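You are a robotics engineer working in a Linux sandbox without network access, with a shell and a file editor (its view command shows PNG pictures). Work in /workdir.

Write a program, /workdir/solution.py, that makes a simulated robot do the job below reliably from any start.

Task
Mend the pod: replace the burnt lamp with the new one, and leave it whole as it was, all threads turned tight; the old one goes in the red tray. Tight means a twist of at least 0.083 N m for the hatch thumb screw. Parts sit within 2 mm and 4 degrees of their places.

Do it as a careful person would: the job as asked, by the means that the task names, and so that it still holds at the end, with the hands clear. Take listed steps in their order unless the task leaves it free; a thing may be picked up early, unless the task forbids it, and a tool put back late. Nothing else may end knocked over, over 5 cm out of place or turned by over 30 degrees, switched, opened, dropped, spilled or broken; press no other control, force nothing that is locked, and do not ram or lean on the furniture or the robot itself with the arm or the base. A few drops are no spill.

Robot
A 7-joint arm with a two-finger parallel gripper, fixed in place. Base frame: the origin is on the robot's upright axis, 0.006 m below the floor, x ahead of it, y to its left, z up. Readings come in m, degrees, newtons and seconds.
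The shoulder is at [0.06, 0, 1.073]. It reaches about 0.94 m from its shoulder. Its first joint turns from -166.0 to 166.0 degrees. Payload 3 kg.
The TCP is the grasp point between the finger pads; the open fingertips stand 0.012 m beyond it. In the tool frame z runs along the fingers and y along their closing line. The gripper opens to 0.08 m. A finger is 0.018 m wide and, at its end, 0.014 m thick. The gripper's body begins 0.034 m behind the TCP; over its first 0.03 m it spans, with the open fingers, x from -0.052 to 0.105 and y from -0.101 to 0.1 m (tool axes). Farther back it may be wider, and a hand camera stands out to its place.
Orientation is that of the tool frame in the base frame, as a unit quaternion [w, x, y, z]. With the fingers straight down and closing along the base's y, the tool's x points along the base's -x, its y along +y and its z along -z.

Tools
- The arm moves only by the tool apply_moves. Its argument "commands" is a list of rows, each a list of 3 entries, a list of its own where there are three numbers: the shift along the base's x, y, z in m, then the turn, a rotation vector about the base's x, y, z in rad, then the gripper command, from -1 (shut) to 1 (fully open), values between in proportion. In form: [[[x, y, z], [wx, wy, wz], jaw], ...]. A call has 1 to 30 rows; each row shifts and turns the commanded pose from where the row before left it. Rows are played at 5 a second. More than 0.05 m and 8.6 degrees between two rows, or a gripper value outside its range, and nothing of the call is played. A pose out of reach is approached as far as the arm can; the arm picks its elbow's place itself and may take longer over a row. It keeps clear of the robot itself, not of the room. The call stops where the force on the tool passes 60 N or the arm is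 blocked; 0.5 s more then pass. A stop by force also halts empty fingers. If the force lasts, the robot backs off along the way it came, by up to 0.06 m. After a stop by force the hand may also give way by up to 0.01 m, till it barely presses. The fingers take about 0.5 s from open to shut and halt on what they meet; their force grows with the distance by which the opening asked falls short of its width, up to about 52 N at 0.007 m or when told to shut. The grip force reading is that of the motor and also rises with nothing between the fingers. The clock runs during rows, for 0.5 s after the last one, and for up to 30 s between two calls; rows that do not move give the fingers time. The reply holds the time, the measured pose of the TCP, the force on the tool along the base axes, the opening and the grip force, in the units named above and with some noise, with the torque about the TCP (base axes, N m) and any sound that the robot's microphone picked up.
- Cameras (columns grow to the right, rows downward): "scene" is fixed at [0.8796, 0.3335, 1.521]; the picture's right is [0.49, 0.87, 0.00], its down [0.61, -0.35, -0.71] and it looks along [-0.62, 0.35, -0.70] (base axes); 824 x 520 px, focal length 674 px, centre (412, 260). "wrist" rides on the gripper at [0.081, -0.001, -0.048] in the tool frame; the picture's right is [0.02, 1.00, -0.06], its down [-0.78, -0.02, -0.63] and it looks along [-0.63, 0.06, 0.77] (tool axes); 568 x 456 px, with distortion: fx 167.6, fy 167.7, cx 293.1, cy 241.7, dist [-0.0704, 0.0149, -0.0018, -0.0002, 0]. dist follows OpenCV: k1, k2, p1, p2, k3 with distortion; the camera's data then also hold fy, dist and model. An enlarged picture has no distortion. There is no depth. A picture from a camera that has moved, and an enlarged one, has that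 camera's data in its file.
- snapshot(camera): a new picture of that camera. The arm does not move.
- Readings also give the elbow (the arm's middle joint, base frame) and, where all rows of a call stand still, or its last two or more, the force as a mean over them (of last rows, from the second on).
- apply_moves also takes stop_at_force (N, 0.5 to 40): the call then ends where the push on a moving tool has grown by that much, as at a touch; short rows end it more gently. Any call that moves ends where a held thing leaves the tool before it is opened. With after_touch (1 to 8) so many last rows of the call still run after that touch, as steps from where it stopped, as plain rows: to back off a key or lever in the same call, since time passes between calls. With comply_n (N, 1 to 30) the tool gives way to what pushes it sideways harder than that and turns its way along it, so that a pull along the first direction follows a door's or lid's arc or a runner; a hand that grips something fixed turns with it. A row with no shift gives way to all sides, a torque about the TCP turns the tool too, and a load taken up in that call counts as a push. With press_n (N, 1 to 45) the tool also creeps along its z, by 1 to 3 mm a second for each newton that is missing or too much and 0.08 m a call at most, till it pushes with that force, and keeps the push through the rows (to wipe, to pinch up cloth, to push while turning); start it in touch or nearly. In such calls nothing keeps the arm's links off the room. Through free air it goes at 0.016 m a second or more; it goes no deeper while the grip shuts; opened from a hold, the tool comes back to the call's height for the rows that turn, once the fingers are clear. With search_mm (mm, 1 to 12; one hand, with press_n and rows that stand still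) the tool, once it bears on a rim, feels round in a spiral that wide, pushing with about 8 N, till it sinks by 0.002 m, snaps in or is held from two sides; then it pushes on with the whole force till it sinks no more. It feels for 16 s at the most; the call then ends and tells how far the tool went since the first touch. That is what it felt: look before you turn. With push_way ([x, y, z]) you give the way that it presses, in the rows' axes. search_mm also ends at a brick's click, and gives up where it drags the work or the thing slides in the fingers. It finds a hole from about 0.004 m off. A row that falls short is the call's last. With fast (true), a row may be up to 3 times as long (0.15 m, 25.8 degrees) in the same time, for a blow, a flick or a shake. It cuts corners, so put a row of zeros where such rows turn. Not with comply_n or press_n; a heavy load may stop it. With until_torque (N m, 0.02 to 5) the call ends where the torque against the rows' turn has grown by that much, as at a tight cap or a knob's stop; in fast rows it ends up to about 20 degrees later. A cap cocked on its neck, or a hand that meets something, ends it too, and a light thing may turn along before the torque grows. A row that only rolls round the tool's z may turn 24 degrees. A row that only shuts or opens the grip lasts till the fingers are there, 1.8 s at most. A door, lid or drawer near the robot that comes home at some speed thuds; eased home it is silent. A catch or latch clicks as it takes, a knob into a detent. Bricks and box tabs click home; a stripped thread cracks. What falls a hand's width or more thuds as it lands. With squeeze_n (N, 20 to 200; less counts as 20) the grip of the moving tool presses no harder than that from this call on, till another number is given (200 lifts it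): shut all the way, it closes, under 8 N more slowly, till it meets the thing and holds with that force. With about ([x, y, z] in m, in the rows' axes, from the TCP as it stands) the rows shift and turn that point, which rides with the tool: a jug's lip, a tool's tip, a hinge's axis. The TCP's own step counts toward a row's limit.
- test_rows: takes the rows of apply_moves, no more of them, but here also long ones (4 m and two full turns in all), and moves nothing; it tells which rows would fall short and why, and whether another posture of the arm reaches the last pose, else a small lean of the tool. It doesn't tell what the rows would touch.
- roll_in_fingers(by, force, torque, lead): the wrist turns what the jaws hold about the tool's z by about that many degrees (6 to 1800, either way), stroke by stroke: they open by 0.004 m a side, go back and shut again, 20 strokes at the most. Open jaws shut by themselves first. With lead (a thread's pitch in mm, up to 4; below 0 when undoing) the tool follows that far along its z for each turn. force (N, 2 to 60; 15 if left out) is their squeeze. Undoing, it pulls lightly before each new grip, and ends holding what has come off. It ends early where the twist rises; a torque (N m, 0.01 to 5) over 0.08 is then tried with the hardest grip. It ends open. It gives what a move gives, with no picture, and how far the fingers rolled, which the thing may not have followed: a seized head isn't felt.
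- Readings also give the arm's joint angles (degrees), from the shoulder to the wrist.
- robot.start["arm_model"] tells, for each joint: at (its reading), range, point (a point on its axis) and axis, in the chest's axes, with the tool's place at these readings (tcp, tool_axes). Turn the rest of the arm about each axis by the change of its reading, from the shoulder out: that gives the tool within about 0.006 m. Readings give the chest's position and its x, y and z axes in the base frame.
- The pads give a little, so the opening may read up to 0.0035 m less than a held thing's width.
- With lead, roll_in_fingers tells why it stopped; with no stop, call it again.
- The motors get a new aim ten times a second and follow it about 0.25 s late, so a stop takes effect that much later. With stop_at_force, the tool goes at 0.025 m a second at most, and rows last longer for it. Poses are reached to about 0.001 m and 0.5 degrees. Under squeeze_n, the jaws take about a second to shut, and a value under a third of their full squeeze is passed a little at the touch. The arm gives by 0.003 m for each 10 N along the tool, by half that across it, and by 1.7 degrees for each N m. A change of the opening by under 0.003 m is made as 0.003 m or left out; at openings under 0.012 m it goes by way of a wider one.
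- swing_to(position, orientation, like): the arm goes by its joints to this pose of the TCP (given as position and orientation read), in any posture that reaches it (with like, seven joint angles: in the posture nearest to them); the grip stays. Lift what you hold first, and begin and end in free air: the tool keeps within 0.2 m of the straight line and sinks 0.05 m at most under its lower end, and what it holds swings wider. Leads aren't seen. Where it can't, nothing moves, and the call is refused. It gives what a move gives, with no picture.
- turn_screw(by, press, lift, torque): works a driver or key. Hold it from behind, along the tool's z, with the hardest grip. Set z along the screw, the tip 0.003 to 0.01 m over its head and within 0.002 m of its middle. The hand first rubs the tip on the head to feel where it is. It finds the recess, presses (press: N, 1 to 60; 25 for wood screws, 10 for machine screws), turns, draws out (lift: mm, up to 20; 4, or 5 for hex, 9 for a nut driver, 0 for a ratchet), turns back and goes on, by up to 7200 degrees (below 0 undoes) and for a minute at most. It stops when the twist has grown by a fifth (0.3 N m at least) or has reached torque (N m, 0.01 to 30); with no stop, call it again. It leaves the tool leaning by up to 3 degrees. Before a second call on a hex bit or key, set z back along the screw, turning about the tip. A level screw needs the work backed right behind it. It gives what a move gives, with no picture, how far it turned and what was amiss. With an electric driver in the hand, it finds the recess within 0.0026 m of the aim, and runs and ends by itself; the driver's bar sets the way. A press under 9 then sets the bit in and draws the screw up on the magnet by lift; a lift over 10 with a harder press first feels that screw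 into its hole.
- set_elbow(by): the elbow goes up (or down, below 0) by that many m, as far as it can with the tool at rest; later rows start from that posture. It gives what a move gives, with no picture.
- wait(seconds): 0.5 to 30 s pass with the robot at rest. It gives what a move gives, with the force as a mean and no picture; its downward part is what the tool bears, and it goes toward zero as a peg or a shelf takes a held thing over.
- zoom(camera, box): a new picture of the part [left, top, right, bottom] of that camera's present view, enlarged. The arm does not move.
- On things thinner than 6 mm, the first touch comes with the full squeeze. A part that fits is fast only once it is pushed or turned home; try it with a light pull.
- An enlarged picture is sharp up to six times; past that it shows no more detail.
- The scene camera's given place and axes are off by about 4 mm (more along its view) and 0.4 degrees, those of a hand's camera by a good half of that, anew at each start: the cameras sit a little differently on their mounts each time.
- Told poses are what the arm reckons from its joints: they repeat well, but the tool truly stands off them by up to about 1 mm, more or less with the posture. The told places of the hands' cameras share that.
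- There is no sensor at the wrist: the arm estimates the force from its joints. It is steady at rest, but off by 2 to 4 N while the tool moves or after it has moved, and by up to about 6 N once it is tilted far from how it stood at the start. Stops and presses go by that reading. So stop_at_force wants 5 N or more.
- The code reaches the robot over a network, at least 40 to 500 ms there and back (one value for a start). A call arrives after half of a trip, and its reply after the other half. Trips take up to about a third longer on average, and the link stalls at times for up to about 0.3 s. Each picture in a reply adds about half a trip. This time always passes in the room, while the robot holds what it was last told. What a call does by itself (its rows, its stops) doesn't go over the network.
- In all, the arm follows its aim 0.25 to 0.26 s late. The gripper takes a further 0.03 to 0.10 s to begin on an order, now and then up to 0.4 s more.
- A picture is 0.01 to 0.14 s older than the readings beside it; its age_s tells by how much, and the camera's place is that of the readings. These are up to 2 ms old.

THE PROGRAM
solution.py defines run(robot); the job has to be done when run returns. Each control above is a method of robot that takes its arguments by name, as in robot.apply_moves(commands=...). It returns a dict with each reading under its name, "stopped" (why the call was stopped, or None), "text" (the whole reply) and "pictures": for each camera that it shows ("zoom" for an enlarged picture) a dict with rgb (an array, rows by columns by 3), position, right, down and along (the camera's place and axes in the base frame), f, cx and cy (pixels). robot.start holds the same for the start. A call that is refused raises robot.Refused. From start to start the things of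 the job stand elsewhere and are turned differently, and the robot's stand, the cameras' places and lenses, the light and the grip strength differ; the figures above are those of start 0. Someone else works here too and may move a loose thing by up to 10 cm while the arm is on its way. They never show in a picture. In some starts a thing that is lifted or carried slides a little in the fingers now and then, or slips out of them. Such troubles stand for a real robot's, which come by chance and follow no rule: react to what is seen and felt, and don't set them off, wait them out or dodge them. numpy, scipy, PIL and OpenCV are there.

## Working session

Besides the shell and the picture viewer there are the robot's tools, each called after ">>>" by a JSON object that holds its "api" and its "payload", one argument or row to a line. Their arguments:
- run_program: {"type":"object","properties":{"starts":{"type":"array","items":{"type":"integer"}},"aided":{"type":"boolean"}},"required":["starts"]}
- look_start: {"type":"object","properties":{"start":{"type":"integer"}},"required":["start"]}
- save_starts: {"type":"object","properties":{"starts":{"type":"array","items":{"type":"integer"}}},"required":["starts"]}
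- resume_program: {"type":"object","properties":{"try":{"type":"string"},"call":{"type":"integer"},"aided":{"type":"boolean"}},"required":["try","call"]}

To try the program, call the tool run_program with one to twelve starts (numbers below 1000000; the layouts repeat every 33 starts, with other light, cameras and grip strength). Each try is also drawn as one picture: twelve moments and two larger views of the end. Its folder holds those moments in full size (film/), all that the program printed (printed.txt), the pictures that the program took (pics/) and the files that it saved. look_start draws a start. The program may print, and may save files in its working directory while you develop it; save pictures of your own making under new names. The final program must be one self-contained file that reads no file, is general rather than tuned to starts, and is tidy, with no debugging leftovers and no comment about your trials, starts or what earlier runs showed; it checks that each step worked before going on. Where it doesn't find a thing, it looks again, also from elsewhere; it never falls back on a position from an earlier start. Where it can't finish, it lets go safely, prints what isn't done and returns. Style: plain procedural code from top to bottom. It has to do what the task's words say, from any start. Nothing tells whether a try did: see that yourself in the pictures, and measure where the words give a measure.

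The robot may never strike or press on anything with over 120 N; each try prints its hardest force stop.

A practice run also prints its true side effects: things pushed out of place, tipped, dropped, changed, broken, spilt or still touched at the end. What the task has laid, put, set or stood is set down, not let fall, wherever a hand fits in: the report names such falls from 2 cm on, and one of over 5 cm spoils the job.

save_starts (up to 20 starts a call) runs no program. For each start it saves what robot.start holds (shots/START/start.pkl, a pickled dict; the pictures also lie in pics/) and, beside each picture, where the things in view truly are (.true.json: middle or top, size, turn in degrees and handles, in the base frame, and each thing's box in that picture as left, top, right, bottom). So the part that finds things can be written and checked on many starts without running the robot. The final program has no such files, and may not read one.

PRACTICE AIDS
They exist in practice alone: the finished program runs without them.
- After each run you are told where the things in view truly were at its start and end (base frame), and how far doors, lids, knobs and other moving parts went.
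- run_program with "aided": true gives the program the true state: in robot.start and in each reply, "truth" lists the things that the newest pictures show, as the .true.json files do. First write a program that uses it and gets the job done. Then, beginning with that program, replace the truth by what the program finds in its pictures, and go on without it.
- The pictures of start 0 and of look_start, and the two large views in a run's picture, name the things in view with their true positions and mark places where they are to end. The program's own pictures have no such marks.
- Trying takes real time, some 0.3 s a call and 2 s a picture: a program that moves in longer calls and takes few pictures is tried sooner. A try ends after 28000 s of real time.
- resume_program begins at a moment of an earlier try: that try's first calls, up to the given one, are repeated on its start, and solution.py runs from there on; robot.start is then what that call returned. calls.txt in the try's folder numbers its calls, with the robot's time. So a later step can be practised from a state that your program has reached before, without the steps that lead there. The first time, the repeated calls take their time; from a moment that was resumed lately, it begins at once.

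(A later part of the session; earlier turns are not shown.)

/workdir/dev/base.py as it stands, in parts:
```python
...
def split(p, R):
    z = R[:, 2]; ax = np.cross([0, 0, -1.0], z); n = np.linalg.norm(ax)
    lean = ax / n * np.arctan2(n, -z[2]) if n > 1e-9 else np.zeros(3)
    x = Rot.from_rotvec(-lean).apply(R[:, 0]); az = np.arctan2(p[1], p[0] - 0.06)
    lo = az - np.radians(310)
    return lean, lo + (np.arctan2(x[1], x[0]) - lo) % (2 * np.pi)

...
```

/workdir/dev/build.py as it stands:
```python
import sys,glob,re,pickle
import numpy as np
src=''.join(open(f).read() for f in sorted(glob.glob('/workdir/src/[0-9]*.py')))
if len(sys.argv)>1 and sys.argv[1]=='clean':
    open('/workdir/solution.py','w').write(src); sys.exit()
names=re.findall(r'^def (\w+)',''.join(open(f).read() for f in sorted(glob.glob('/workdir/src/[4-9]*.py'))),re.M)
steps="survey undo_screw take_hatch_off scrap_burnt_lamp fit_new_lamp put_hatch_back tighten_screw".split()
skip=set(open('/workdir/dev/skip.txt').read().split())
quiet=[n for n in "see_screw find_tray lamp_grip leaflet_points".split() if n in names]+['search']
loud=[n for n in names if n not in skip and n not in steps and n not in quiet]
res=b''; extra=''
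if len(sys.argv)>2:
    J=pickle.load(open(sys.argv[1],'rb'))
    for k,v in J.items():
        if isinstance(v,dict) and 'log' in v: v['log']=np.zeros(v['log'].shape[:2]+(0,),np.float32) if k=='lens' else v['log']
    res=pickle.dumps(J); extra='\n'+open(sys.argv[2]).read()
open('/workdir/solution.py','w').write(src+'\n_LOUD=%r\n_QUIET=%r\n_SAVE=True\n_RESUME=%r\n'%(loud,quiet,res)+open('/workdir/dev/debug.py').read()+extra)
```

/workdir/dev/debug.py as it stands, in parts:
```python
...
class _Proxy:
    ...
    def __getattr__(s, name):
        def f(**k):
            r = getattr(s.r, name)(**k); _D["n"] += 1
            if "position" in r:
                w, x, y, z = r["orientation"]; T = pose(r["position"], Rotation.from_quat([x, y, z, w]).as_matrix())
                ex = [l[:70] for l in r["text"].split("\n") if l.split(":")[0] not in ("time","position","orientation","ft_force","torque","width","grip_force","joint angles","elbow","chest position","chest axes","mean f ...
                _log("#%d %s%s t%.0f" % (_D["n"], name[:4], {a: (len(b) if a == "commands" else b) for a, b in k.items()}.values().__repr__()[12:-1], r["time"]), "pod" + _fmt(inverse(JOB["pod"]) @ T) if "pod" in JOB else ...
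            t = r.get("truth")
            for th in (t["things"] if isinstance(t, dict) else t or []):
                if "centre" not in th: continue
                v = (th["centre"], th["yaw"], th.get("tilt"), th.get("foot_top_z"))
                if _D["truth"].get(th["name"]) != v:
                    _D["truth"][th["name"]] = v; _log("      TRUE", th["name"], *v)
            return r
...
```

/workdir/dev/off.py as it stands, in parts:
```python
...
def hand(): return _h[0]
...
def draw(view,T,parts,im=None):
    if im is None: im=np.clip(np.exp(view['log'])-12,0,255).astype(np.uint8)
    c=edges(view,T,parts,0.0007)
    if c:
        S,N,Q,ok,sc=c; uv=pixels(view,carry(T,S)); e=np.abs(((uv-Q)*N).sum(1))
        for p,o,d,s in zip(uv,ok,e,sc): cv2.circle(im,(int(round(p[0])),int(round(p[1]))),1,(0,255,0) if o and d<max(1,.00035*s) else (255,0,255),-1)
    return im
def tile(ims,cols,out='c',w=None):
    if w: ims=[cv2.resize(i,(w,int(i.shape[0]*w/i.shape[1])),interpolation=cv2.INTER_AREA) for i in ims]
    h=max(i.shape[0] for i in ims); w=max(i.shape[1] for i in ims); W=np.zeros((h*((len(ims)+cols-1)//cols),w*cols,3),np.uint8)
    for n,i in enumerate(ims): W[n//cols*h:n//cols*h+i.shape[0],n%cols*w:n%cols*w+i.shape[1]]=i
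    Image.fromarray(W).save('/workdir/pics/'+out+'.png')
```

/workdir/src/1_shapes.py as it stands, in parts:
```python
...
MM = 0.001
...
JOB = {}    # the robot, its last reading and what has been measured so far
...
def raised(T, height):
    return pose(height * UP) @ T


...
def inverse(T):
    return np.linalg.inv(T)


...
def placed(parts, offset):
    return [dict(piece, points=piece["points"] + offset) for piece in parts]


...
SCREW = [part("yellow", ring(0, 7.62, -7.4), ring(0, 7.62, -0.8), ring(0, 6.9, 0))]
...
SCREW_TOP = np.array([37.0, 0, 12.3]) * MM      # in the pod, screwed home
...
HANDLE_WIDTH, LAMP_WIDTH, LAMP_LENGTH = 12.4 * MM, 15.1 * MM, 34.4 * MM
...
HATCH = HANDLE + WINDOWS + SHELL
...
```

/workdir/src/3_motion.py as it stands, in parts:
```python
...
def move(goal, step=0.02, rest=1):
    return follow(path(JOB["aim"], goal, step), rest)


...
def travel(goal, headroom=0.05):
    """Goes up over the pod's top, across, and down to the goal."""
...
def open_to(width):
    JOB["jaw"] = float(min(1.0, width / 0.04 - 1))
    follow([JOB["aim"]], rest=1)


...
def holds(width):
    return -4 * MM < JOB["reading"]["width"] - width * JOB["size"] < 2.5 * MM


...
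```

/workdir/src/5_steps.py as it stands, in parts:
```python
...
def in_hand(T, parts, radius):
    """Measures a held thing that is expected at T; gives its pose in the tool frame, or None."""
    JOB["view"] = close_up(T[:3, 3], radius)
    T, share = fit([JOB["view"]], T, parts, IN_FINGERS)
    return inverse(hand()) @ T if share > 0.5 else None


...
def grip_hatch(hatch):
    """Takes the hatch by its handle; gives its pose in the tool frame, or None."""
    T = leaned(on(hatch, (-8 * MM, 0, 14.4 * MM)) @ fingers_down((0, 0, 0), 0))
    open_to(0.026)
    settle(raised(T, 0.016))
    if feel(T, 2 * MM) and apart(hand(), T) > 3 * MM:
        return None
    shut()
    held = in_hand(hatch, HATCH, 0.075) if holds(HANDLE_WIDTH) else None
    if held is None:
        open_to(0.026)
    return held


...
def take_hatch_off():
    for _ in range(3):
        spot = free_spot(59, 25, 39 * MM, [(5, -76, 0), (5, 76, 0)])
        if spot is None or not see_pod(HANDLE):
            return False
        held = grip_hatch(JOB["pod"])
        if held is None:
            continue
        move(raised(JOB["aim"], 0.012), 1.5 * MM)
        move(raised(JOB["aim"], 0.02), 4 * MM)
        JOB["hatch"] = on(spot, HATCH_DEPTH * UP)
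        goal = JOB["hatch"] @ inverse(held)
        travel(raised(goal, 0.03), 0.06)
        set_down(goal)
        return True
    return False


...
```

```bash
cd /workdir; sed -i 's/th\["yaw"\], th.get("tilt")/th.get("yaw"), th.get("tilt")/; s/if "centre" not in th: continue/if "centre" not in th or "duster" in th["name"]: continue/' dev/debug.py; wc -l src/*; cut -c1-230 runs/017_start0/log.txt | grep -v "TRUE \(new\|engine pod [bl]\|red\)" | sed 's/  */ /g' | head -230
```

```text
  192 src/1_shapes.py
  211 src/2_vision.py
  143 src/3_motion.py
  271 src/4_find.py
  242 src/5_steps.py
 1059 total
 TRUE pod hatch [0.322, 0.677, 0.82] -4.0 0 [0.802, 0.839]
 TRUE hatch thumb screw [0.359, 0.674, 0.827] 3.0 0 [0.816, 0.839]
 > survey #1
 > spot_pod #1
 < search ((0.9646 [326.0 674.9 833.2|-5.2 0.0 0.0]) (0.9644 [326.3 675.1 833.2|-5.2 0.0 0.0]))
 #3 appl[21] t9 pod[5.2 19.0 190.9|-86.1 -0.2 0.0] F [0.6, -0.6, -0.5] T [-0.01, 0.12, -0.04] w80.0 
 TRUE engine pod [0.318, 0.677, 0.79] -4.0 0 [0.754, 0.827]
 < search ((0.9382 [323.5 675.4 829.6|-5.1 0.0 0.0]) (0.9381 [323.3 675.4 829.6|-5.2 0.0 0.0]))
 < spot_pod True
 #6 appl[15] t15 pod[20.0 -1.9 55.8|-180.0 -0.2 0.2] F [1.0, -0.1, -0.1] T [-0.01, 0.34, -0.01] w80.0 
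 fit1 survey 0.59 [324.5 675.3 826.3|-4.5 -0.0 0.0] d [-0.0 -0.5 0.9|0.4 -0.0 0.0] 
 #8 appl[15] t19 pod[-0.2 -0.9 46.0|-89.9 0.0 0.3] F [0.1, -1.1, -0.5] T [0.15, 0.05, -0.01] w80.0 
 #10 appl[6] t21 pod[-0.2 -31.5 50.5|-89.8 25.1 0.3] F [-0.9, -0.8, -1.1] T [0.03, 0.02, -0.15] w80.0 
 #12 appl[24] t26 pod[-0.4 -0.8 46.3|44.9 0.0 -0.0] F [0.1, -0.5, 0.8] T [0.16, 0.07, -0.06] w80.0 
 #14 appl[9] t29 pod[-50.5 0.2 81.5|0.0 0.2 -0.0] F [-1.5, -1.0, -0.5] T [0.08, -0.11, -0.05] w80.0 
 #16 appl[6] t31 pod[0.1 -0.1 46.5|0.0 0.2 -0.0] F [-0.8, -0.6, 0.2] T [-0.03, 0.04, 0.06] w80.0 
 fit2 survey 0.86 [324.4 676.5 827.0|-4.2 -0.0 0.0] d [-0.2 1.1 0.6|0.4 -0.0 0.0] size 0.9908 mount [1.2 0.1 0.9|-0.5 0.1 -0.0]
 fit3 survey 0.86 [324.4 676.5 827.0|-4.2 -0.0 0.0] d [-0.0 0.0 0.0|0.0 -0.0 0.0] size 0.9908 mount [1.2 0.1 0.9|-0.5 0.1 -0.0]
 fit4 <genexpr> 0.87 [324.4 676.5 827.0|-4.2 -0.0 0.0] d [-0.0 0.0 0.0|-0.0 0.0 0.0] 
 fit5 <genexpr> 0.87 [324.4 676.5 827.0|-4.2 -0.0 0.0] d [0.0 0.0 0.0|-0.0 -0.0 -0.0] 
 fit6 <genexpr> 0.84 [324.4 676.5 827.0|-4.2 -0.0 0.0] d [0.0 -0.0 0.0|-0.0 -0.0 -0.0] 
 fit7 <genexpr> 0.90 [324.4 676.5 827.0|-4.2 -0.0 0.0] d [0.0 0.0 -0.0|0.0 -0.0 0.0] 
 fit8 <genexpr> 0.85 [324.4 676.5 827.0|-4.2 -0.0 0.0] d [-0.0 0.0 -0.0|-0.0 -0.0 0.0] 
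 fit9 <genexpr> 1.00 [324.4 676.5 827.0|-4.2 -0.0 0.0] d [0.0 0.0 -0.0|-0.0 -0.0 0.0] 
 fit10 <genexpr> 0.74 [324.4 676.5 827.0|-4.2 -0.0 0.0] d [-0.0 -0.0 0.0|0.0 -0.0 0.0] 
 #18 appl[18] t36 pod[6.2 18.5 191.2|-87.0 -0.1 -0.2] F [-0.4, -0.8, -0.3] T [0.0, 0.03, -0.11] w80.0 
 < leaflet_points arr(120, 3)
 < survey True
 > undo_screw #19
 > see_pod #19
 #20 appl[16] t40 pod[0.1 -1.3 45.5|0.1 0.1 -0.1] F [-1.0, 0.3, 0.6] T [-0.12, -0.15, 0.12] w80.0 
 > follow_pod #20
 fit11 <genexpr> 0.80 [324.2 676.2 827.0|-4.2 -0.0 0.0] d [-0.3 -0.3 -0.0|-0.0 -0.0 0.0] 
 fit12 <genexpr> 0.80 [324.2 676.2 827.0|-4.2 -0.0 0.0] d [-0.3 -0.3 -0.0|-0.0 -0.0 0.0] 
 < follow_pod True
 < see_pod True
 fit13 see_screw 0.92 [360.7 673.6 839.1|-4.2 -0.0 0.0] d [0.0 0.0 -0.1|0.0 -0.0 0.0] 
 fit14 see_screw 0.92 [360.7 673.6 839.1|-4.2 -0.0 0.0] d [0.0 0.0 -3.1|0.0 -0.0 0.0] 
 fit15 see_screw 0.46 [360.7 673.6 844.2|-4.2 -0.0 0.0] d [0.0 -0.0 -0.9|-0.0 -0.0 -0.0] 
 fit16 see_screw 0.46 [360.7 673.6 844.2|-4.2 -0.0 0.0] d [0.0 -0.0 -3.9|-0.0 -0.0 -0.0] 
 fit17 see_screw 0.46 [360.7 673.6 844.2|-4.2 -0.0 0.0] d [0.0 -0.0 -6.9|-0.0 -0.0 -0.0] 
 < see_screw -0.0001
 > reach_screw #21
 #22 appl[2] t42 pod[0.5 -1.0 45.6|0.2 0.1 -0.1] F [-1.0, 0.3, 0.6] T [-0.12, -0.14, 0.12] w28.2 
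 #23 appl[4] t43 pod[36.7 -1.5 31.9|0.2 0.1 -0.1] F [1.0, -0.2, 0.8] T [0.0, 0.18, 0.08] w28.2 
 #24 appl[3] t44 pod[36.8 -0.6 31.7|0.2 0.1 -0.1] F [-0.5, 0.0, 0.2] T [-0.01, 0.11, -0.02] w28.2 
 #25 appl[3] t46 pod[36.2 -0.3 31.7|-0.2 -0.1 0.3] F [0.1, -1.1, -0.3] T [0.22, 0.19, -0.13] w28.2 
 #26 appl[3] t47 pod[36.3 -0.4 31.7|-0.2 -0.1 0.2] F [0.1, -1.1, -0.3] T [0.22, 0.19, -0.13] w28.2 
 #27 appl[3] t48 pod[37.3 -0.6 30.5|-0.2 -0.1 0.2] F [0.2, -1.5, -0.4] T [0.19, 0.19, -0.12] w28.2 
 #28 appl[8, 6] t50 pod[36.9 -0.4 14.7|-0.1 0.2 -0.2] F [-0.6, -0.7, 0.3] T [0.01, 0.02, 0.03] w28.2 
 < reach_screw True
 #29 roll[-1800, 30, -0.8] t124 pod[37.8 -2.6 16.2|99.7 0.9 -0.5] F [0.7, -1.4, -0.4] T [0.17, 0.2, 0.01] w24.2 ['fingers rolled: -1000.0', 'strokes: 7']
 TRUE pod hatch [0.323, 0.675, 0.82] -5.0 0 [0.802, 0.839]
 TRUE hatch thumb screw [0.36, 0.672, 0.829] -78.0 0 [0.818, 0.841]
 TRUE engine pod [0.319, 0.676, 0.79] -5.0 0 [0.754, 0.827]
 > see_pod #29
 #30 appl[19] t129 pod[-0.5 0.2 44.8|0.0 -0.0 -0.1] F [0.8, -1.6, 0.3] T [0.12, 0.07, 0.06] w24.2 
 > follow_pod #30
 fit18 <genexpr> 0.79 [325.3 674.7 827.0|-4.9 -0.0 0.0] d [1.2 -1.4 -0.0|-0.8 -0.0 0.0] 
 fit19 <genexpr> 0.79 [325.3 674.7 827.0|-4.9 -0.0 0.0] d [1.2 -1.4 -0.0|-0.8 -0.0 0.0] 
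 < follow_pod True
 < see_pod True
 fit20 see_screw 0.92 [361.8 671.6 841.0|-4.9 -0.0 0.0] d [-0.0 -0.0 1.8|-0.0 0.0 -0.0] 
 fit21 see_screw 0.92 [361.8 671.6 841.0|-4.9 -0.0 0.0] d [-0.0 -0.0 -1.2|-0.0 0.0 -0.0] 
 fit22 see_screw 0.92 [361.8 671.6 841.0|-4.9 -0.0 0.0] d [-0.0 -0.0 -4.2|-0.0 0.0 -0.0] 
 fit23 see_screw 0.92 [361.8 671.6 841.0|-4.9 -0.0 0.0] d [-0.0 -0.0 -7.2|-0.0 0.0 -0.0] 
 fit24 see_screw 0.92 [361.8 671.6 841.0|-4.9 -0.0 0.0] d [-0.0 -0.0 -10.2|-0.0 0.0 -0.0] 
 < see_screw 0.0018
 > reach_screw #31
 #32 appl[2] t130 pod[-1.7 1.5 44.9|0.8 -0.0 -0.2] F [0.9, -1.7, 0.4] T [0.12, 0.08, 0.07] w28.2 
 #33 appl[4] t132 pod[35.8 0.7 33.0|0.4 -0.0 -0.2] F [-1.3, -0.4, -0.8] T [0.02, -0.09, -0.11] w28.2 
 #34 appl[3] t133 pod[36.7 0.2 33.0|-0.2 -0.0 -0.2] F [-0.9, -0.9, -0.1] T [-0.04, 0.08, -0.14] w28.2 
 #35 appl[9, 6] t135 pod[36.8 -0.2 17.0|-0.2 -0.0 -0.2] F [-0.2, 0.1, 0.2] T [0.08, -0.06, -0.04] w28.2 
 < reach_screw True
 #36 roll[-1800, 30, -0.8] t209 pod[35.9 -1.2 18.5|100.4 0.4 -0.4] F [-1.2, -0.4, -1.4] T [0.19, -0.04, -0.06] w23.2 ['fingers rolled: -1000.0', 'strokes: 7']
 TRUE pod hatch [0.323, 0.674, 0.82] -6.0 0 [0.802, 0.839]
 TRUE hatch thumb screw [0.36, 0.67, 0.831] -160.0 0 [0.82, 0.843]
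 TRUE engine pod [0.319, 0.675, 0.79] -6.0 0 [0.754, 0.827]
 > see_pod #36
 #37 appl[19] t214 pod[-0.8 0.2 44.9|0.0 0.1 -0.2] F [0.1, -1.1, -0.3] T [-0.04, -0.02, -0.13] w23.2 
 > follow_pod #37
 fit25 <genexpr> 0.79 [325.0 673.7 827.0|-5.9 -0.0 0.0] d [-0.2 -1.1 -0.0|-1.0 -0.0 0.0] 
 fit26 <genexpr> 0.79 [325.0 673.7 827.0|-5.9 -0.0 0.0] d [-0.2 -1.1 -0.0|-1.0 -0.0 0.0] 
 < follow_pod True
 < see_pod True
 fit27 see_screw 0.88 [361.5 669.9 843.3|-5.9 -0.0 0.0] d [-0.0 0.0 4.1|-0.0 0.0 0.0] 
 fit28 see_screw 0.88 [361.5 669.9 843.3|-5.9 -0.0 0.0] d [-0.0 0.0 1.1|-0.0 0.0 0.0] 
 fit29 see_screw 0.88 [361.5 669.9 843.3|-5.9 -0.0 0.0] d [-0.0 0.0 -1.9|-0.0 0.0 0.0] 
 fit30 see_screw 0.88 [361.5 669.9 843.3|-5.9 -0.0 0.0] d [-0.0 0.0 -4.9|-0.0 0.0 0.0] 
 fit31 see_screw 0.88 [361.5 669.9 843.3|-5.9 -0.0 0.0] d [-0.0 0.0 -7.9|-0.0 0.0 0.0] 
 < see_screw 0.0041
 > reach_screw #38
 #39 appl[2] t215 pod[-0.7 1.3 45.0|1.0 0.1 -0.2] F [0.1, -1.0, -0.2] T [-0.05, -0.01, -0.13] w28.2 
 #40 appl[4] t217 pod[36.2 -0.4 35.3|0.2 -0.0 -0.3] F [-0.8, -0.1, 0.0] T [0.03, -0.04, -0.05] w28.2 
 #41 appl[3] t218 pod[36.3 0.5 35.4|-0.1 -0.1 0.0] F [-0.8, -1.6, -0.8] T [0.06, 0.02, -0.17] w28.2 
 #42 appl[3] t219 pod[36.3 0.4 35.3|-0.1 -0.1 0.0] F [-0.8, -1.7, -0.8] T [0.07, 0.02, -0.16] w28.2 
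 #43 appl[3] t220 pod[36.3 0.4 35.3|-0.1 -0.1 0.0] F [-0.7, -1.7, -0.8] T [0.07, 0.02, -0.16] w28.2 
 #44 appl[3] t222 pod[36.3 0.4 35.3|-0.1 -0.1 0.0] F [-0.8, -1.7, -0.8] T [0.07, 0.01, -0.16] w28.2 
 #45 appl[9, 6] t224 pod[36.7 -0.4 18.8|0.2 0.2 0.2] F [-0.4, 0.1, 0.7] T [-0.05, 0.12, -0.01] w28.2 
 < reach_screw True
 #46 roll[-1800, 30, -0.8] t242 pod[36.7 -1.2 23.7|100.4 0.1 0.1] F [-0.3, -1.0, -0.6] T [0.13, 0.05, -0.03] w14.0 ['fingers rolled: -280.0', 'strokes: 3', 'stopped: it has come off its thread and is still held']
 TRUE hatch thumb screw [0.36, 0.669, 0.837] 121.0 0 [0.825, 0.848]
 TRUE engine pod [0.318, 0.674, 0.79] -6.0 0 [0.754, 0.827]
 fit32 see_screw 0.21 [361.5 669.9 839.1|-5.9 -0.0 0.0] d [0.0 0.0 -0.1|0.0 -0.0 0.0] 
 fit33 see_screw 0.21 [361.5 669.9 839.1|-5.9 -0.0 0.0] d [0.0 0.0 -3.1|0.0 -0.0 0.0] 
 fit34 see_screw 0.65 [361.5 669.9 849.0|-5.9 -0.0 0.0] d [-0.0 -0.0 3.8|-0.0 0.0 0.0] 
 fit35 see_screw 0.65 [361.5 669.9 849.0|-5.9 -0.0 0.0] d [-0.0 -0.0 0.8|-0.0 0.0 0.0] 
 fit36 see_screw 0.65 [361.5 669.9 849.0|-5.9 -0.0 0.0] d [-0.0 -0.0 -2.2|-0.0 0.0 0.0] 
 < see_screw 0.0098
 #48 appl[7, 5] t245 pod[37.0 -1.6 19.0|100.4 0.2 0.0] F [-0.2, -1.4, -2.8] T [0.06, 0.09, -0.04] w13.7 
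 TRUE pod hatch [0.323, 0.673, 0.82] -6.0 0 [0.802, 0.839]
 TRUE hatch thumb screw [0.36, 0.669, 0.832] 121.0 0 [0.82, 0.843]
 TRUE engine pod [0.319, 0.674, 0.79] -6.0 0 [0.754, 0.827]
 #49 appl[2] t246 pod[37.1 -1.4 19.9|100.4 0.2 0.0] F [-0.2, 0.1, -0.6] T [-0.01, 0.03, -0.07] w27.7 
 < undo_screw True
 > take_hatch_off #49
 > free_spot #49
 #50 appl[30] t252 pod[5.1 18.1 191.0|-85.5 0.2 0.1] F [0.4, -1.2, 0.6] T [0.13, 0.13, -0.02] w27.7 
 #51 appl[2] t254 pod[5.0 18.1 190.7|-85.5 0.2 0.1] F [0.5, -1.3, 0.6] T [0.13, 0.13, -0.02] w27.7 
 < free_spot [321.3 589.6 754.5|-5.9 -0.0 0.0]
 > see_pod #52
 #53 appl[16] t258 pod[-0.8 -1.6 45.7|-0.1 -0.1 -0.2] F [-0.3, -0.7, -0.5] T [0.05, 0.06, 0.03] w27.7 
 > follow_pod #53
 fit37 <genexpr> 0.80 [325.5 672.7 827.0|-6.4 -0.0 0.0] d [0.6 -0.9 -0.0|-0.4 -0.0 0.0] 
 fit38 <genexpr> 0.80 [325.5 672.7 827.0|-6.4 -0.0 0.0] d [0.6 -0.9 -0.0|-0.4 -0.0 0.0] 
 < follow_pod True
 < see_pod True
 > grip_hatch #54
 #55 appl[2] t259 pod[-1.4 -0.6 45.8|0.3 -0.1 -0.2] F [-0.3, -0.8, -0.5] T [0.06, 0.06, 0.03] w27.7 
 #56 appl[3] t260 pod[-8.7 -1.8 31.1|0.3 -0.1 -0.2] F [-0.3, -0.9, -1.3] T [0.11, 0.14, -0.01] w27.7 
 #57 appl[3] t261 pod[-7.8 -1.2 30.8|-0.1 0.0 0.5] F [-0.9, -0.6, 0.2] T [0.04, -0.01, -0.03] w27.7 
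 #58 appl[3] t262 pod[-8.2 -0.1 29.7|-0.1 0.2 -0.1] F [0.2, -1.9, -0.2] T [0.18, 0.07, 0.03] w27.7 
 #59 appl[3] t264 pod[-8.2 -0.1 29.8|-0.1 0.2 -0.1] F [0.2, -1.9, -0.1] T [0.19, 0.08, 0.03] w27.7 
 #60 appl[3] t265 pod[-8.2 -0.1 30.9|-0.1 0.2 -0.1] F [-1.1, -1.4, -0.5] T [0.14, -0.07, -0.08] w27.7 
 #61 appl[9, 6] t267 pod[-8.1 -0.4 14.2|-0.1 -0.2 0.1] F [0.6, -0.3, 0.9] T [-0.06, 0.12, -0.05] w27.7 
 #62 appl[2, 20] t269 pod[-8.2 -0.3 14.3|-0.1 -0.2 0.1] F [0.7, -0.4, 0.8] T [-0.05, 0.13, -0.06] w11.8 
 #63 appl[2, 200] t270 pod[-8.2 -0.3 14.3|-0.1 -0.2 0.1] F [0.7, -0.4, 0.8] T [-0.03, 0.13, -0.05] w11.3 
 > in_hand #63
 fit39 in_hand 0.61 [326.4 672.5 828.5|-6.3 1.8 0.0] d [0.9 -0.1 1.5|0.0 1.8 0.0] 
 < in_hand [9.0 -0.2 12.8|-0.1 -2.1 -0.1]
 < grip_hatch [9.0 -0.2 12.8|-0.1 -2.1 -0.1]
 #65 appl[10] t273 pod[-7.8 -0.1 26.2|-0.2 -0.2 0.1] F [-0.7, -0.9, -0.9] T [0.16, 0.09, -0.05] w11.3 
 TRUE pod hatch [0.323, 0.673, 0.832] -6.0 0 [0.814, 0.851]
 TRUE hatch thumb screw [0.36, 0.669, 0.839] 120.0 0 [0.827, 0.85]
 TRUE engine pod [0.319, 0.673, 0.79] -7.0 0 [0.754, 0.827]
 #66 appl[7] t275 pod[-8.3 0.0 45.6|-0.2 -0.2 0.1] F [-0.2, -0.4, -1.6] T [-0.02, 0.12, -0.11] w11.3 
 TRUE pod hatch [0.323, 0.673, 0.852] -6.0 0 [0.833, 0.87]
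 TRUE hatch thumb screw [0.36, 0.669, 0.858] 120.0 0 [0.846, 0.869]
 #67 appl[10] t278 pod[-4.8 -84.0 -5.8|0.3 -2.2 0.3] F [0.2, 0.4, -0.8] T [-0.15, 0.22, -0.15] w11.3 
 TRUE pod hatch [0.318, 0.589, 0.801] -6.0 2 [0.78, 0.821]
 TRUE hatch thumb screw [0.354, 0.586, 0.808] 121.0 2 [0.796, 0.82]
 > set_down #67
 #68 appl[4] t279 pod[-4.3 -83.5 -27.9|0.3 -2.2 0.3] F [0.8, -1.3, -1.0] T [0.21, 0.26, 0.07] w11.3 
 TRUE pod hatch [0.318, 0.59, 0.778] -6.0 2 [0.758, 0.799]
 TRUE hatch thumb screw [0.355, 0.586, 0.786] 121.0 2 [0.774, 0.798]
 #69 appl[21, 5] t281 pod[-4.5 -83.0 -31.6|0.3 -2.0 0.3] F [0.0, 0.2, 0.6] T [-0.06, 0.18, 0.03] w11.3 ['stopped in row 8: the force on the tool changed by as much as was aske']
 TRUE pod hatch [0.318, 0.59, 0.775] -6.0 2 [0.754, 0.795]
 TRUE hatch thumb screw [0.355, 0.587, 0.782] 121.0 2 [0.77, 0.794]
 #70 appl[2] t282 pod[-4.5 -83.1 -31.6|0.3 -2.0 0.3] F [-0.2, 0.3, 0.6] T [-0.07, 0.2, 0.02] w11.3 
 #71 appl[2] t284 pod[-4.5 -83.1 -31.6|0.3 -2.0 0.3] F [-0.1, 0.2, -0.2] T [-0.07, 0.11, 0.04] w23.3 
 TRUE pod hatch [0.318, 0.59, 0.773] -6.0 0 [0.754, 0.791]
 TRUE hatch thumb screw [0.355, 0.587, 0.779] 121.0 0 [0.767, 0.79]
 #72 appl[4] t285 pod[-4.5 -83.8 -6.5|0.3 -2.0 0.3] F [-0.5, -0.7, 0.1] T [-0.06, -0.02, 0.11] w23.3 
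 < set_down True
 < take_hatch_off True
 > scrap_burnt_lamp #72
 > pry_lamp_out #72
 > see_pod #72
 #73 appl[10] t288 pod[-29.8 -1.0 44.5|0.4 -0.5 0.0] F [-1.3, -1.5, -0.5] T [0.19, -0.06, -0.07] w23.3 
 > follow_pod #73
 TRUE burnt lamp [0.309, 0.675, 0.81] -7.0 0 [0.804, 0.816]
 fit40 <genexpr> 0.75 [325.4 672.5 827.0|-6.9 -0.0 0.0] d [-0.1 -0.2 -0.0|-0.5 -0.0 -0.0] 
 fit41 <genexpr> 0.77 [325.4 672.5 827.0|-6.9 -0.0 0.0] d [-0.1 -0.2 -0.0|-0.5 -0.0 -0.0] 
 < follow_pod True
 < see_pod True
 fit42 pry_lamp_out 0.87 [310.9 674.2 804.0|-6.7 -0.0 0.0] d [0.6 -0.0 0.0|0.2 -0.0 0.0] 
 #76 appl[2] t289 pod[-29.7 -1.0 44.6|0.9 -0.5 0.0] F [-1.3, -1.5, -0.5] T [0.2, -0.06, -0.06] w26.3 
 #77 appl[4] t290 pod[-14.3 -0.5 9.7|0.3 -0.5 0.0] F [-0.4, -0.5, -0.8] T [0.05, 0.3, -0.02] w26.3 
 #78 appl[3] t292 pod[-14.2 -0.6 9.7|-0.1 0.0 0.2] F [-0.3, -0.7, -0.4] T [0.13, 0.19, 0.07] w26.3 
 #79 appl[3] t293 pod[-14.2 -0.6 9.8|-0.1 0.0 0.2] F [-0.4, -0.7, -0.4] T [0.13, 0.18, 0.07] w26.3 
 #80 appl[3] t294 pod[-14.2 -0.5 9.7|0.3 0.2 -0.4] F [-0.4, -1.1, -0.4] T [0.1, -0.03, -0.04] w26.3 
 #81 appl[3] t295 pod[-14.5 0.0 10.1|-0.3 0.0 0.2] F [-0.7, -2.1, -1.0] T [0.29, -0.02, -0.01] w26.3 
 #82 appl[10, 6] t298 pod[-14.6 0.3 -4.3|-0.1 0.0 0.2] F [0.2, 0.4, -0.6] T [-0.08, 0.09, 0.07] w26.3 
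 #83 appl[2, 20] t299 pod[-14.5 0.2 -3.8|-0.1 0.0 0.2] F [-0.1, -1.2, -1.3] T [0.04, 0.04, 0.01] w14.6 
 TRUE engine pod [0.319, 0.674, 0.79] -7.0 0 [0.754, 0.827]
 #84 appl[2, 200] t300 pod[-14.6 0.2 -3.9|-0.1 -0.1 0.1] F [-0.1, -0.9, -1.3] T [0.03, 0.03, 0.01] w13.9 
 #85 appl[2] t301 pod[-15.1 0.2 -3.5|-0.3 -1.8 0.1] F [-0.7, -0.7, 0.3] T [-0.05, 0.29, -0.11] w13.9 
 TRUE burnt lamp [0.309, 0.675, 0.81] -7.0 1 [0.804, 0.817]
 #86 appl[2] t302 pod[-15.6 0.3 -2.7|-0.3 -3.4 -0.0] F [1.1, -1.4, 0.1] T [0.22, 0.47, -0.02] w13.9 
 TRUE burnt lamp [0.309, 0.675, 0.811] -7.0 3 [0.804, 0.818]
 #87 appl[2] t303 pod[-16.2 0.1 -2.4|-0.3 -5.7 0.0] F [-1.3, -1.5, -2.1] T [0.37, 0.27, -0.14] w13.9 
 TRUE burnt lamp [0.309, 0.675, 0.811] -7.0 5 [0.804, 0.819]
 #88 appl[2] t304 pod[-17.6 0.5 -1.9|-0.3 -7.6 0.0] F [-1.7, -0.8, -0.6] T [0.11, 0.28, -0.14] w13.9 
 TRUE pod hatch [0.318, 0.591, 0.773] -6.0 0 [0.754, 0.791]
 TRUE hatch thumb screw [0.354, 0.587, 0.779] 121.0 0 [0.767, 0.79]
 TRUE burnt lamp [0.308, 0.675, 0.812] -7.0 7 [0.804, 0.82]
 TRUE engine pod [0.318, 0.674, 0.79] -7.0 0 [0.754, 0.827]
 #89 appl[2] t305 pod[-18.1 0.3 -0.6|0.1 -10.2 -0.1] F [-0.9, -1.6, 2.8] T [0.22, 0.04, -0.06] w13.9 
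 TRUE pod hatch [0.318, 0.59, 0.773] -6.0 0 [0.754, 0.791]
 TRUE burnt lamp [0.308, 0.675, 0.813] -7.0 10 [0.805, 0.822]
 TRUE engine pod [0.319, 0.674, 0.79] -7.0 0 [0.754, 0.827]
 #90 appl[2] t306 pod[-18.6 -0.1 -0.3|-0.1 -12.1 -0.1] F [-0.7, -2.5, 3.0] T [0.31, 0.07, 0.03] w13.9 
 TRUE hatch thumb screw [0.355, 0.586, 0.779] 121.0 0 [0.767, 0.79]
 TRUE burnt lamp [0.308, 0.674, 0.814] -7.0 12 [0.804, 0.823]
 TRUE engine pod [0.319, 0.673, 0.79] -7.0 0 [0.754, 0.827]
 #91 appl[2] t307 pod[-19.3 -0.2 0.1|-0.1 -14.3 -0.1] F [0.5, -2.3, 3.1] T [0.13, 0.15, 0.04] w13.9 
 TRUE burnt lamp [0.307, 0.675, 0.814] -7.0 14 [0.804, 0.824]
 #92 appl[2] t308 pod[-19.9 -0.3 0.9|-0.3 -16.1 0.3] F [1.4, 0.0, 3.9] T [0.21, 0.1, -0.1] w13.9 
 TRUE hatch thumb screw [0.354, 0.586, 0.779] 121.0 0 [0.767, 0.79]
 TRUE burnt lamp [0.307, 0.675, 0.815] -7.0 16 [0.804, 0.826]
 #93 appl[2] t309 pod[-21.3 -0.6 1.2|-0.2 -18.3 0.1] F [0.9, -0.2, 2.8] T [0.15, 0.21, -0.07] w13.9 ['heard: pop']
 TRUE burnt lamp [0.306, 0.674, 0.815] -7.0 18 [0.804, 0.826]
 TRUE engine pod [0.318, 0.673, 0.79] -7.0 0 [0.754, 0.827]
 #94 appl[6] t311 pod[-21.8 -0.7 8.0|-0.1 -18.2 -0.0] F [1.0, -0.9, 0.1] T [0.09, 0.15, -0.08] w13.9 
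 TRUE pod hatch [0.317, 0.59, 0.773] -6.0 0 [0.754, 0.791]
 TRUE burnt lamp [0.305, 0.674, 0.822] -7.0 18 [0.811, 0.833]
 #95 appl[5] t313 pod[-14.1 -0.4 25.7|0.1 -0.1 0.2] F [0.2, -1.6, 0.4] T [0.05, 0.14, -0.09] w13.9 
 TRUE burnt lamp [0.309, 0.674, 0.839] -7.0 0 [0.833, 0.846]
 < pry_lamp_out [0.0 0.3 19.1|-0.3 -0.1 -0.1]
 < find_tray ([92.1 693.4 754.5|12.8 0.0 0.0] [0.0465, 0.0369])
 #96 appl[14] t316 pod[-234.5 -7.8 20.5|-32.9 -0.1 0.0] F [-0.5, 0.4, -0.8] T [-0.03, 0.0, 0.07] w13.9 
 TRUE burnt lamp [0.09, 0.693, 0.834] -40.0 0 [0.828, 0.841]
 < find_tray ([89.1 694.6 754.5|12.7 0.0 0.0] [0.0458, 0.0378])
 > set_down #97
 #98 appl[8] t319 pod[-237.9 -6.9 -41.9|-33.4 -0.1 0.0] F [0.9, -0.1, -0.1] T [0.05, 0.25, 0.11] w13.9 
 TRUE burnt lamp [0.087, 0.694, 0.772] -40.0 0 [0.766, 0.778]
 #99 appl[21, 5] t322 pod[-237.3 -6.0 -49.7|-33.4 -0.1 0.0] F [-0.6, 0.5, -0.3] T [-0.11, -0.02, -0.1] w13.9 ['stopped in row 13: the force on the tool changed by as much as was ask']
 TRUE burnt lamp [0.087, 0.695, 0.764] -40.0 0 [0.758, 0.77]
 #100 appl[2] t323 pod[-237.6 -7.2 -49.7|-33.4 -0.1 0.0] F [-0.8, 0.8, -0.3] T [-0.18, -0.04, -0.16] w13.9 
 TRUE burnt lamp [0.087, 0.694, 0.764] -40.0 0 [0.758, 0.77]
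```

```bash
cd /workdir; cat >> dev/off.py <<'E'
import os
def rundir(r): return sorted(glob.glob(f'/workdir/runs/{r}'))[-1]
def loadview(d,v):
    f=glob.glob('%s/pics/%03d_*.png'%(d,v['call']+int(os.environ.get('OFF',0))))[0]; v=dict(v)
    v['rgb']=np.array(Image.open(f).convert('RGB')); v['log']=np.log(cv2.GaussianBlur(v['rgb'].astype(np.float32),(0,0),0.8)+12); return v
def fits(r,sel=None):
    d=rundir(r); F,W=pickle.load(open(d+'/fits.pkl','rb')); out=[]
    for f in F:
        if sel is None or f['k'] in sel or f['who'] in sel:
            f['views']=[loadview(d,v) for v in f['views']]; f['run']=d.split('/')[-1]; out.append(f)
    return out
def getview(r,n):
    d=rundir(r); F,W=pickle.load(open(d+'/fits.pkl','rb')); v=loadview(d,W[n]); JOB.update(v['job']); return v
def use(f): JOB.update(size=f['size'],mount=f['mount'])
def fmt(x):
    e = Rotation.from_matrix(x[:3, :3] @ (np.diag([1., -1, -1]) if x[2, 2] < 0 else np.eye(3))).as_euler("ZYX", degrees=True)
    return "[%.1f %.1f %.1f|%.1f %.1f %.1f]" % (*(x[:3, 3] * 1000), *e)
def label(im,s): cv2.putText(im,s,(4,16),0,0.55,(0,0,0),3); cv2.putText(im,s,(4,16),0,0.55,(255,255,0),1); return im
E
cat > dev/ov.py <<'E'
exec(open('/workdir/dev/off.py').read())
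ims=[]
for a in sys.argv[1:]:
    r,ks=a.split(':')
    for f in fits(r,[int(k) if k.isdigit() else k for k in ks.split(',')]):
        use(f)
        for v in f['views'][:2]: ims.append(label(draw(v,f['T'],f['parts']),'%s %d %s %.2f'%(f['run'],f['k'],f['who'],f['share'])))
tile(ims,min(3,len(ims)))
E
cat > dev/lg <<'E'
#!/bin/bash
# lg run from_regex [to_regex] [filter-out regex]
awk -v a="$2" -v b="${3:-NEVERMATCH}" '$0~a{p=1} p{print} p&&$0~b{exit}' /workdir/runs/$1/log.txt | sed 's/  */ /g; s/, / /g; s/stopped in row \([0-9]*\): the force on the tool changed.*aske/TOUCH\1/; s/ -\?0\.0 -\?0\.0\]/]/g' | grep -v -E "${4:-NEVERMATCH}" | cut -c1-200
E
chmod +x dev/lg
python - <<'E'
s=open('/workdir/src/5_steps.py').read()
s=s.replace('''    held = in_hand(hatch, HATCH, 0.075) if holds(HANDLE_WIDTH) else None
    if held is None:
        open_to(0.026)
    return held
''','''    if not holds(HANDLE_WIDTH):
        open_to(0.026)
        return None
    return inverse(hand()) @ hatch
''')
s=s.replace('''        move(raised(JOB["aim"], 0.02), 4 * MM)
''','''        move(raised(JOB["aim"], 0.02), 4 * MM)
        in_hand(hand() @ held, HATCH + placed(SCREW, SCREW_TOP), 0.075)
''').replace('''        travel(raised(goal, 0.03), 0.06)
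''','''        travel(raised(goal, 0.03), 0.06)
        in_hand(hand() @ held, HATCH + placed(SCREW, SCREW_TOP), 0.075)
''')
open('/workdir/src/5_steps.py','w').write(s)
E
python dev/build.py; python dev/ov.py 017_start0:39,41,42
```

```text
Traceback (most recent call last):
  File "/workdir/dev/ov.py", line 5, in <module>
    for f in fits(r,[int(k) if k.isdigit() else k for k in ks.split(',')]):
             ~~~~^^^^^^^^^^^^^^^^^^^^^^^^^^^^^^^^^^^^^^^^^^^^^^^^^^^^^^^^^
  File "<string>", line 41, in fits
  File "<string>", line 35, in loadview
IndexError: list index out of range
```

View /workdir/pics/c.png

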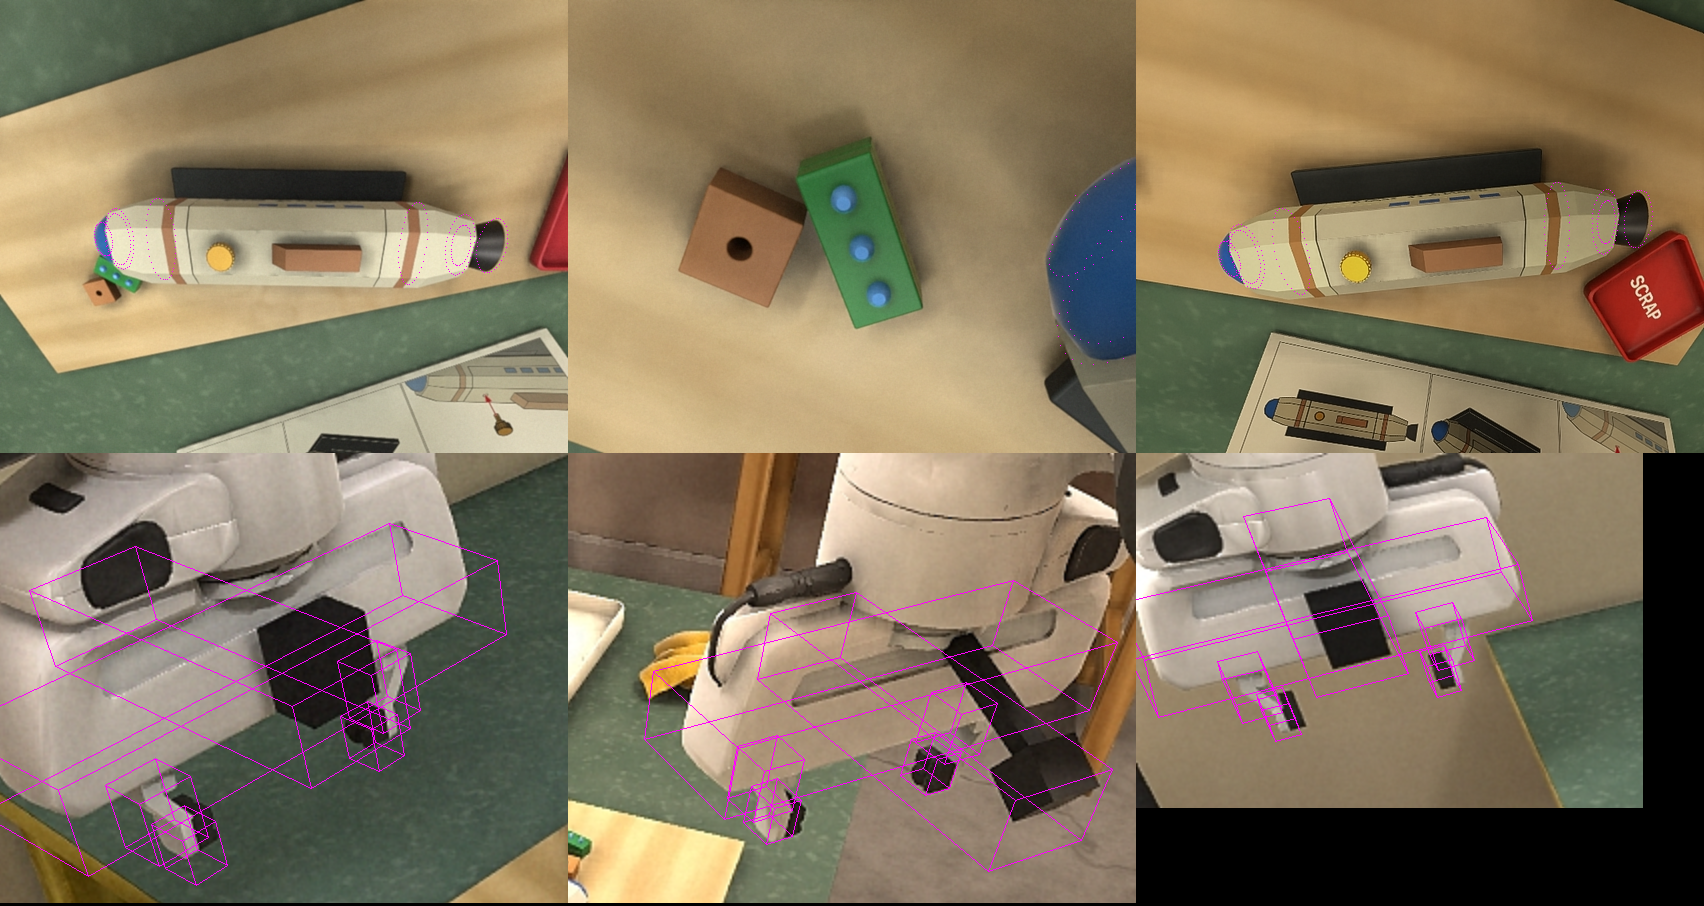

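>>> {"api": "run_program", "payload": {
  "starts": [0,1,14,15],
  "aided": true
}}

```text
start 0: the program ran to its end; ended at 622 s after 200 calls; force stops 0; side effects: none; picture: runs/018_start0/film.png
truly, at the start (base frame, m): pod hatch middle [0.322, 0.677, 0.82], turned -4.0 degrees; new lamp middle [0.517, 0.602, 0.76], turned 35.0 degrees; hatch thumb screw middle [0.359, 0.674, 0.827], turned 3.0 degrees; red tray top [0.088, 0.696, 0.758], turned -167.0 degrees
truly, at the end (base frame, m): pod hatch middle [0.321, 0.677, 0.82], turned -6.0 degrees; hatch thumb screw middle [0.358, 0.674, 0.826], turned 83.0 degrees; burnt lamp middle [0.082, 0.697, 0.764], turned -39.0 degrees; red tray top [0.083, 0.699, 0.758], turned -167.0 degrees; engine pod middle [0.317, 0.678, 0.79], turned -6.0 degrees; engine pod board middle [0.304, 0.667, 0.757], turned -3.0 degrees; red tray middle [0.083, 0.699, 0.762], turned -167.0 degrees; engine pod leaflet middle [0.415, 0.958, 0.878], turned 13.0 degrees
calls 200 sim 622 cpu 12

start 1: the program ran to its end; ended at 829 s after 251 calls; force stops 0; side effects: none; picture: runs/018_start1/film.png
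truly, at the start (base frame, m): pod hatch middle [0.224, 0.686, 0.818], turned -12.0 degrees; new lamp middle [0.372, 0.694, 0.755], turned 135.0 degrees; hatch thumb screw middle [0.262, 0.678, 0.824], turned -12.0 degrees; red tray top [-0.01, 0.717, 0.753], turned -101.0 degrees; red tray middle [-0.01, 0.717, 0.757], turned -101.0 degrees
truly, at the end (base frame, m): pod hatch middle [0.225, 0.686, 0.818], turned -12.0 degrees; hatch thumb screw middle [0.263, 0.677, 0.824], turned 14.0 degrees; burnt lamp middle [-0.01, 0.718, 0.759], turned -40.0 degrees; red tray top [-0.01, 0.717, 0.753], turned -101.0 degrees; engine pod middle [0.221, 0.686, 0.787], turned -13.0 degrees; engine pod board middle [0.212, 0.672, 0.751], turned 2.0 degrees; engine pod leaflet middle [0.185, 0.967, 0.873], turned 13.0 degrees; red tray middle [-0.01, 0.717, 0.757], turned -101.0 degrees
calls 251 sim 829 cpu 22

start 14: the program ran to its end; ended at 588 s after 188 calls; force stops 0; side effects: none; picture: runs/018_start14/film.png
truly, at the start (base frame, m): pod hatch middle [0.325, 0.753, 0.823], turned -10.0 degrees; new lamp middle [0.51, 0.614, 0.752], turned 1.0 degrees; hatch thumb screw middle [0.362, 0.746, 0.829], turned -10.0 degrees; red tray top [0.042, 0.782, 0.759], turned 93.0 degrees; red tray middle [0.042, 0.782, 0.763], turned 93.0 degrees
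truly, at the end (base frame, m): pod hatch middle [0.328, 0.753, 0.823], turned -14.0 degrees; hatch thumb screw middle [0.364, 0.744, 0.829], turned 93.0 degrees; burnt lamp middle [0.043, 0.79, 0.765], turned -10.0 degrees; red tray top [0.042, 0.786, 0.759], turned 94.0 degrees; engine pod middle [0.323, 0.755, 0.792], turned -14.0 degrees; engine pod board middle [0.304, 0.759, 0.758], turned 3.0 degrees; engine pod leaflet middle [0.377, 1.04, 0.878], turned 5.0 degrees; red tray middle [0.042, 0.786, 0.763], turned 94.0 degrees
calls 188 sim 587 cpu 12

start 15: the program ran to its end; ended at 327 s after 93 calls; force stops 0; side effects: none; picture: runs/018_start15/film.png
truly, at the start (base frame, m): pod hatch middle [0.765, 0.363, 0.812], turned -55.0 degrees; new lamp middle [0.888, 0.12, 0.751], turned -10.0 degrees; hatch thumb screw middle [0.786, 0.332, 0.818], turned -55.0 degrees; red tray top [0.622, 0.537, 0.749], turned -14.0 degrees
truly, at the end (base frame, m): pod hatch middle [0.763, 0.362, 0.812], turned -57.0 degrees; new lamp middle [0.888, 0.12, 0.751], turned -10.0 degrees; hatch thumb screw middle [0.784, 0.331, 0.823], turned 63.0 degrees; red tray top [0.622, 0.537, 0.749], turned -14.0 degrees; red tray middle [0.622, 0.537, 0.752], turned -14.0 degrees; engine pod middle [0.761, 0.366, 0.781], turned -57.0 degrees; engine pod board middle [0.752, 0.363, 0.747], turned -42.0 degrees
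Not done: put the burnt lamp in the red tray; fit the new lamp; put the hatch back; tighten the thumb screw
calls 93 sim 327 cpu 10
```

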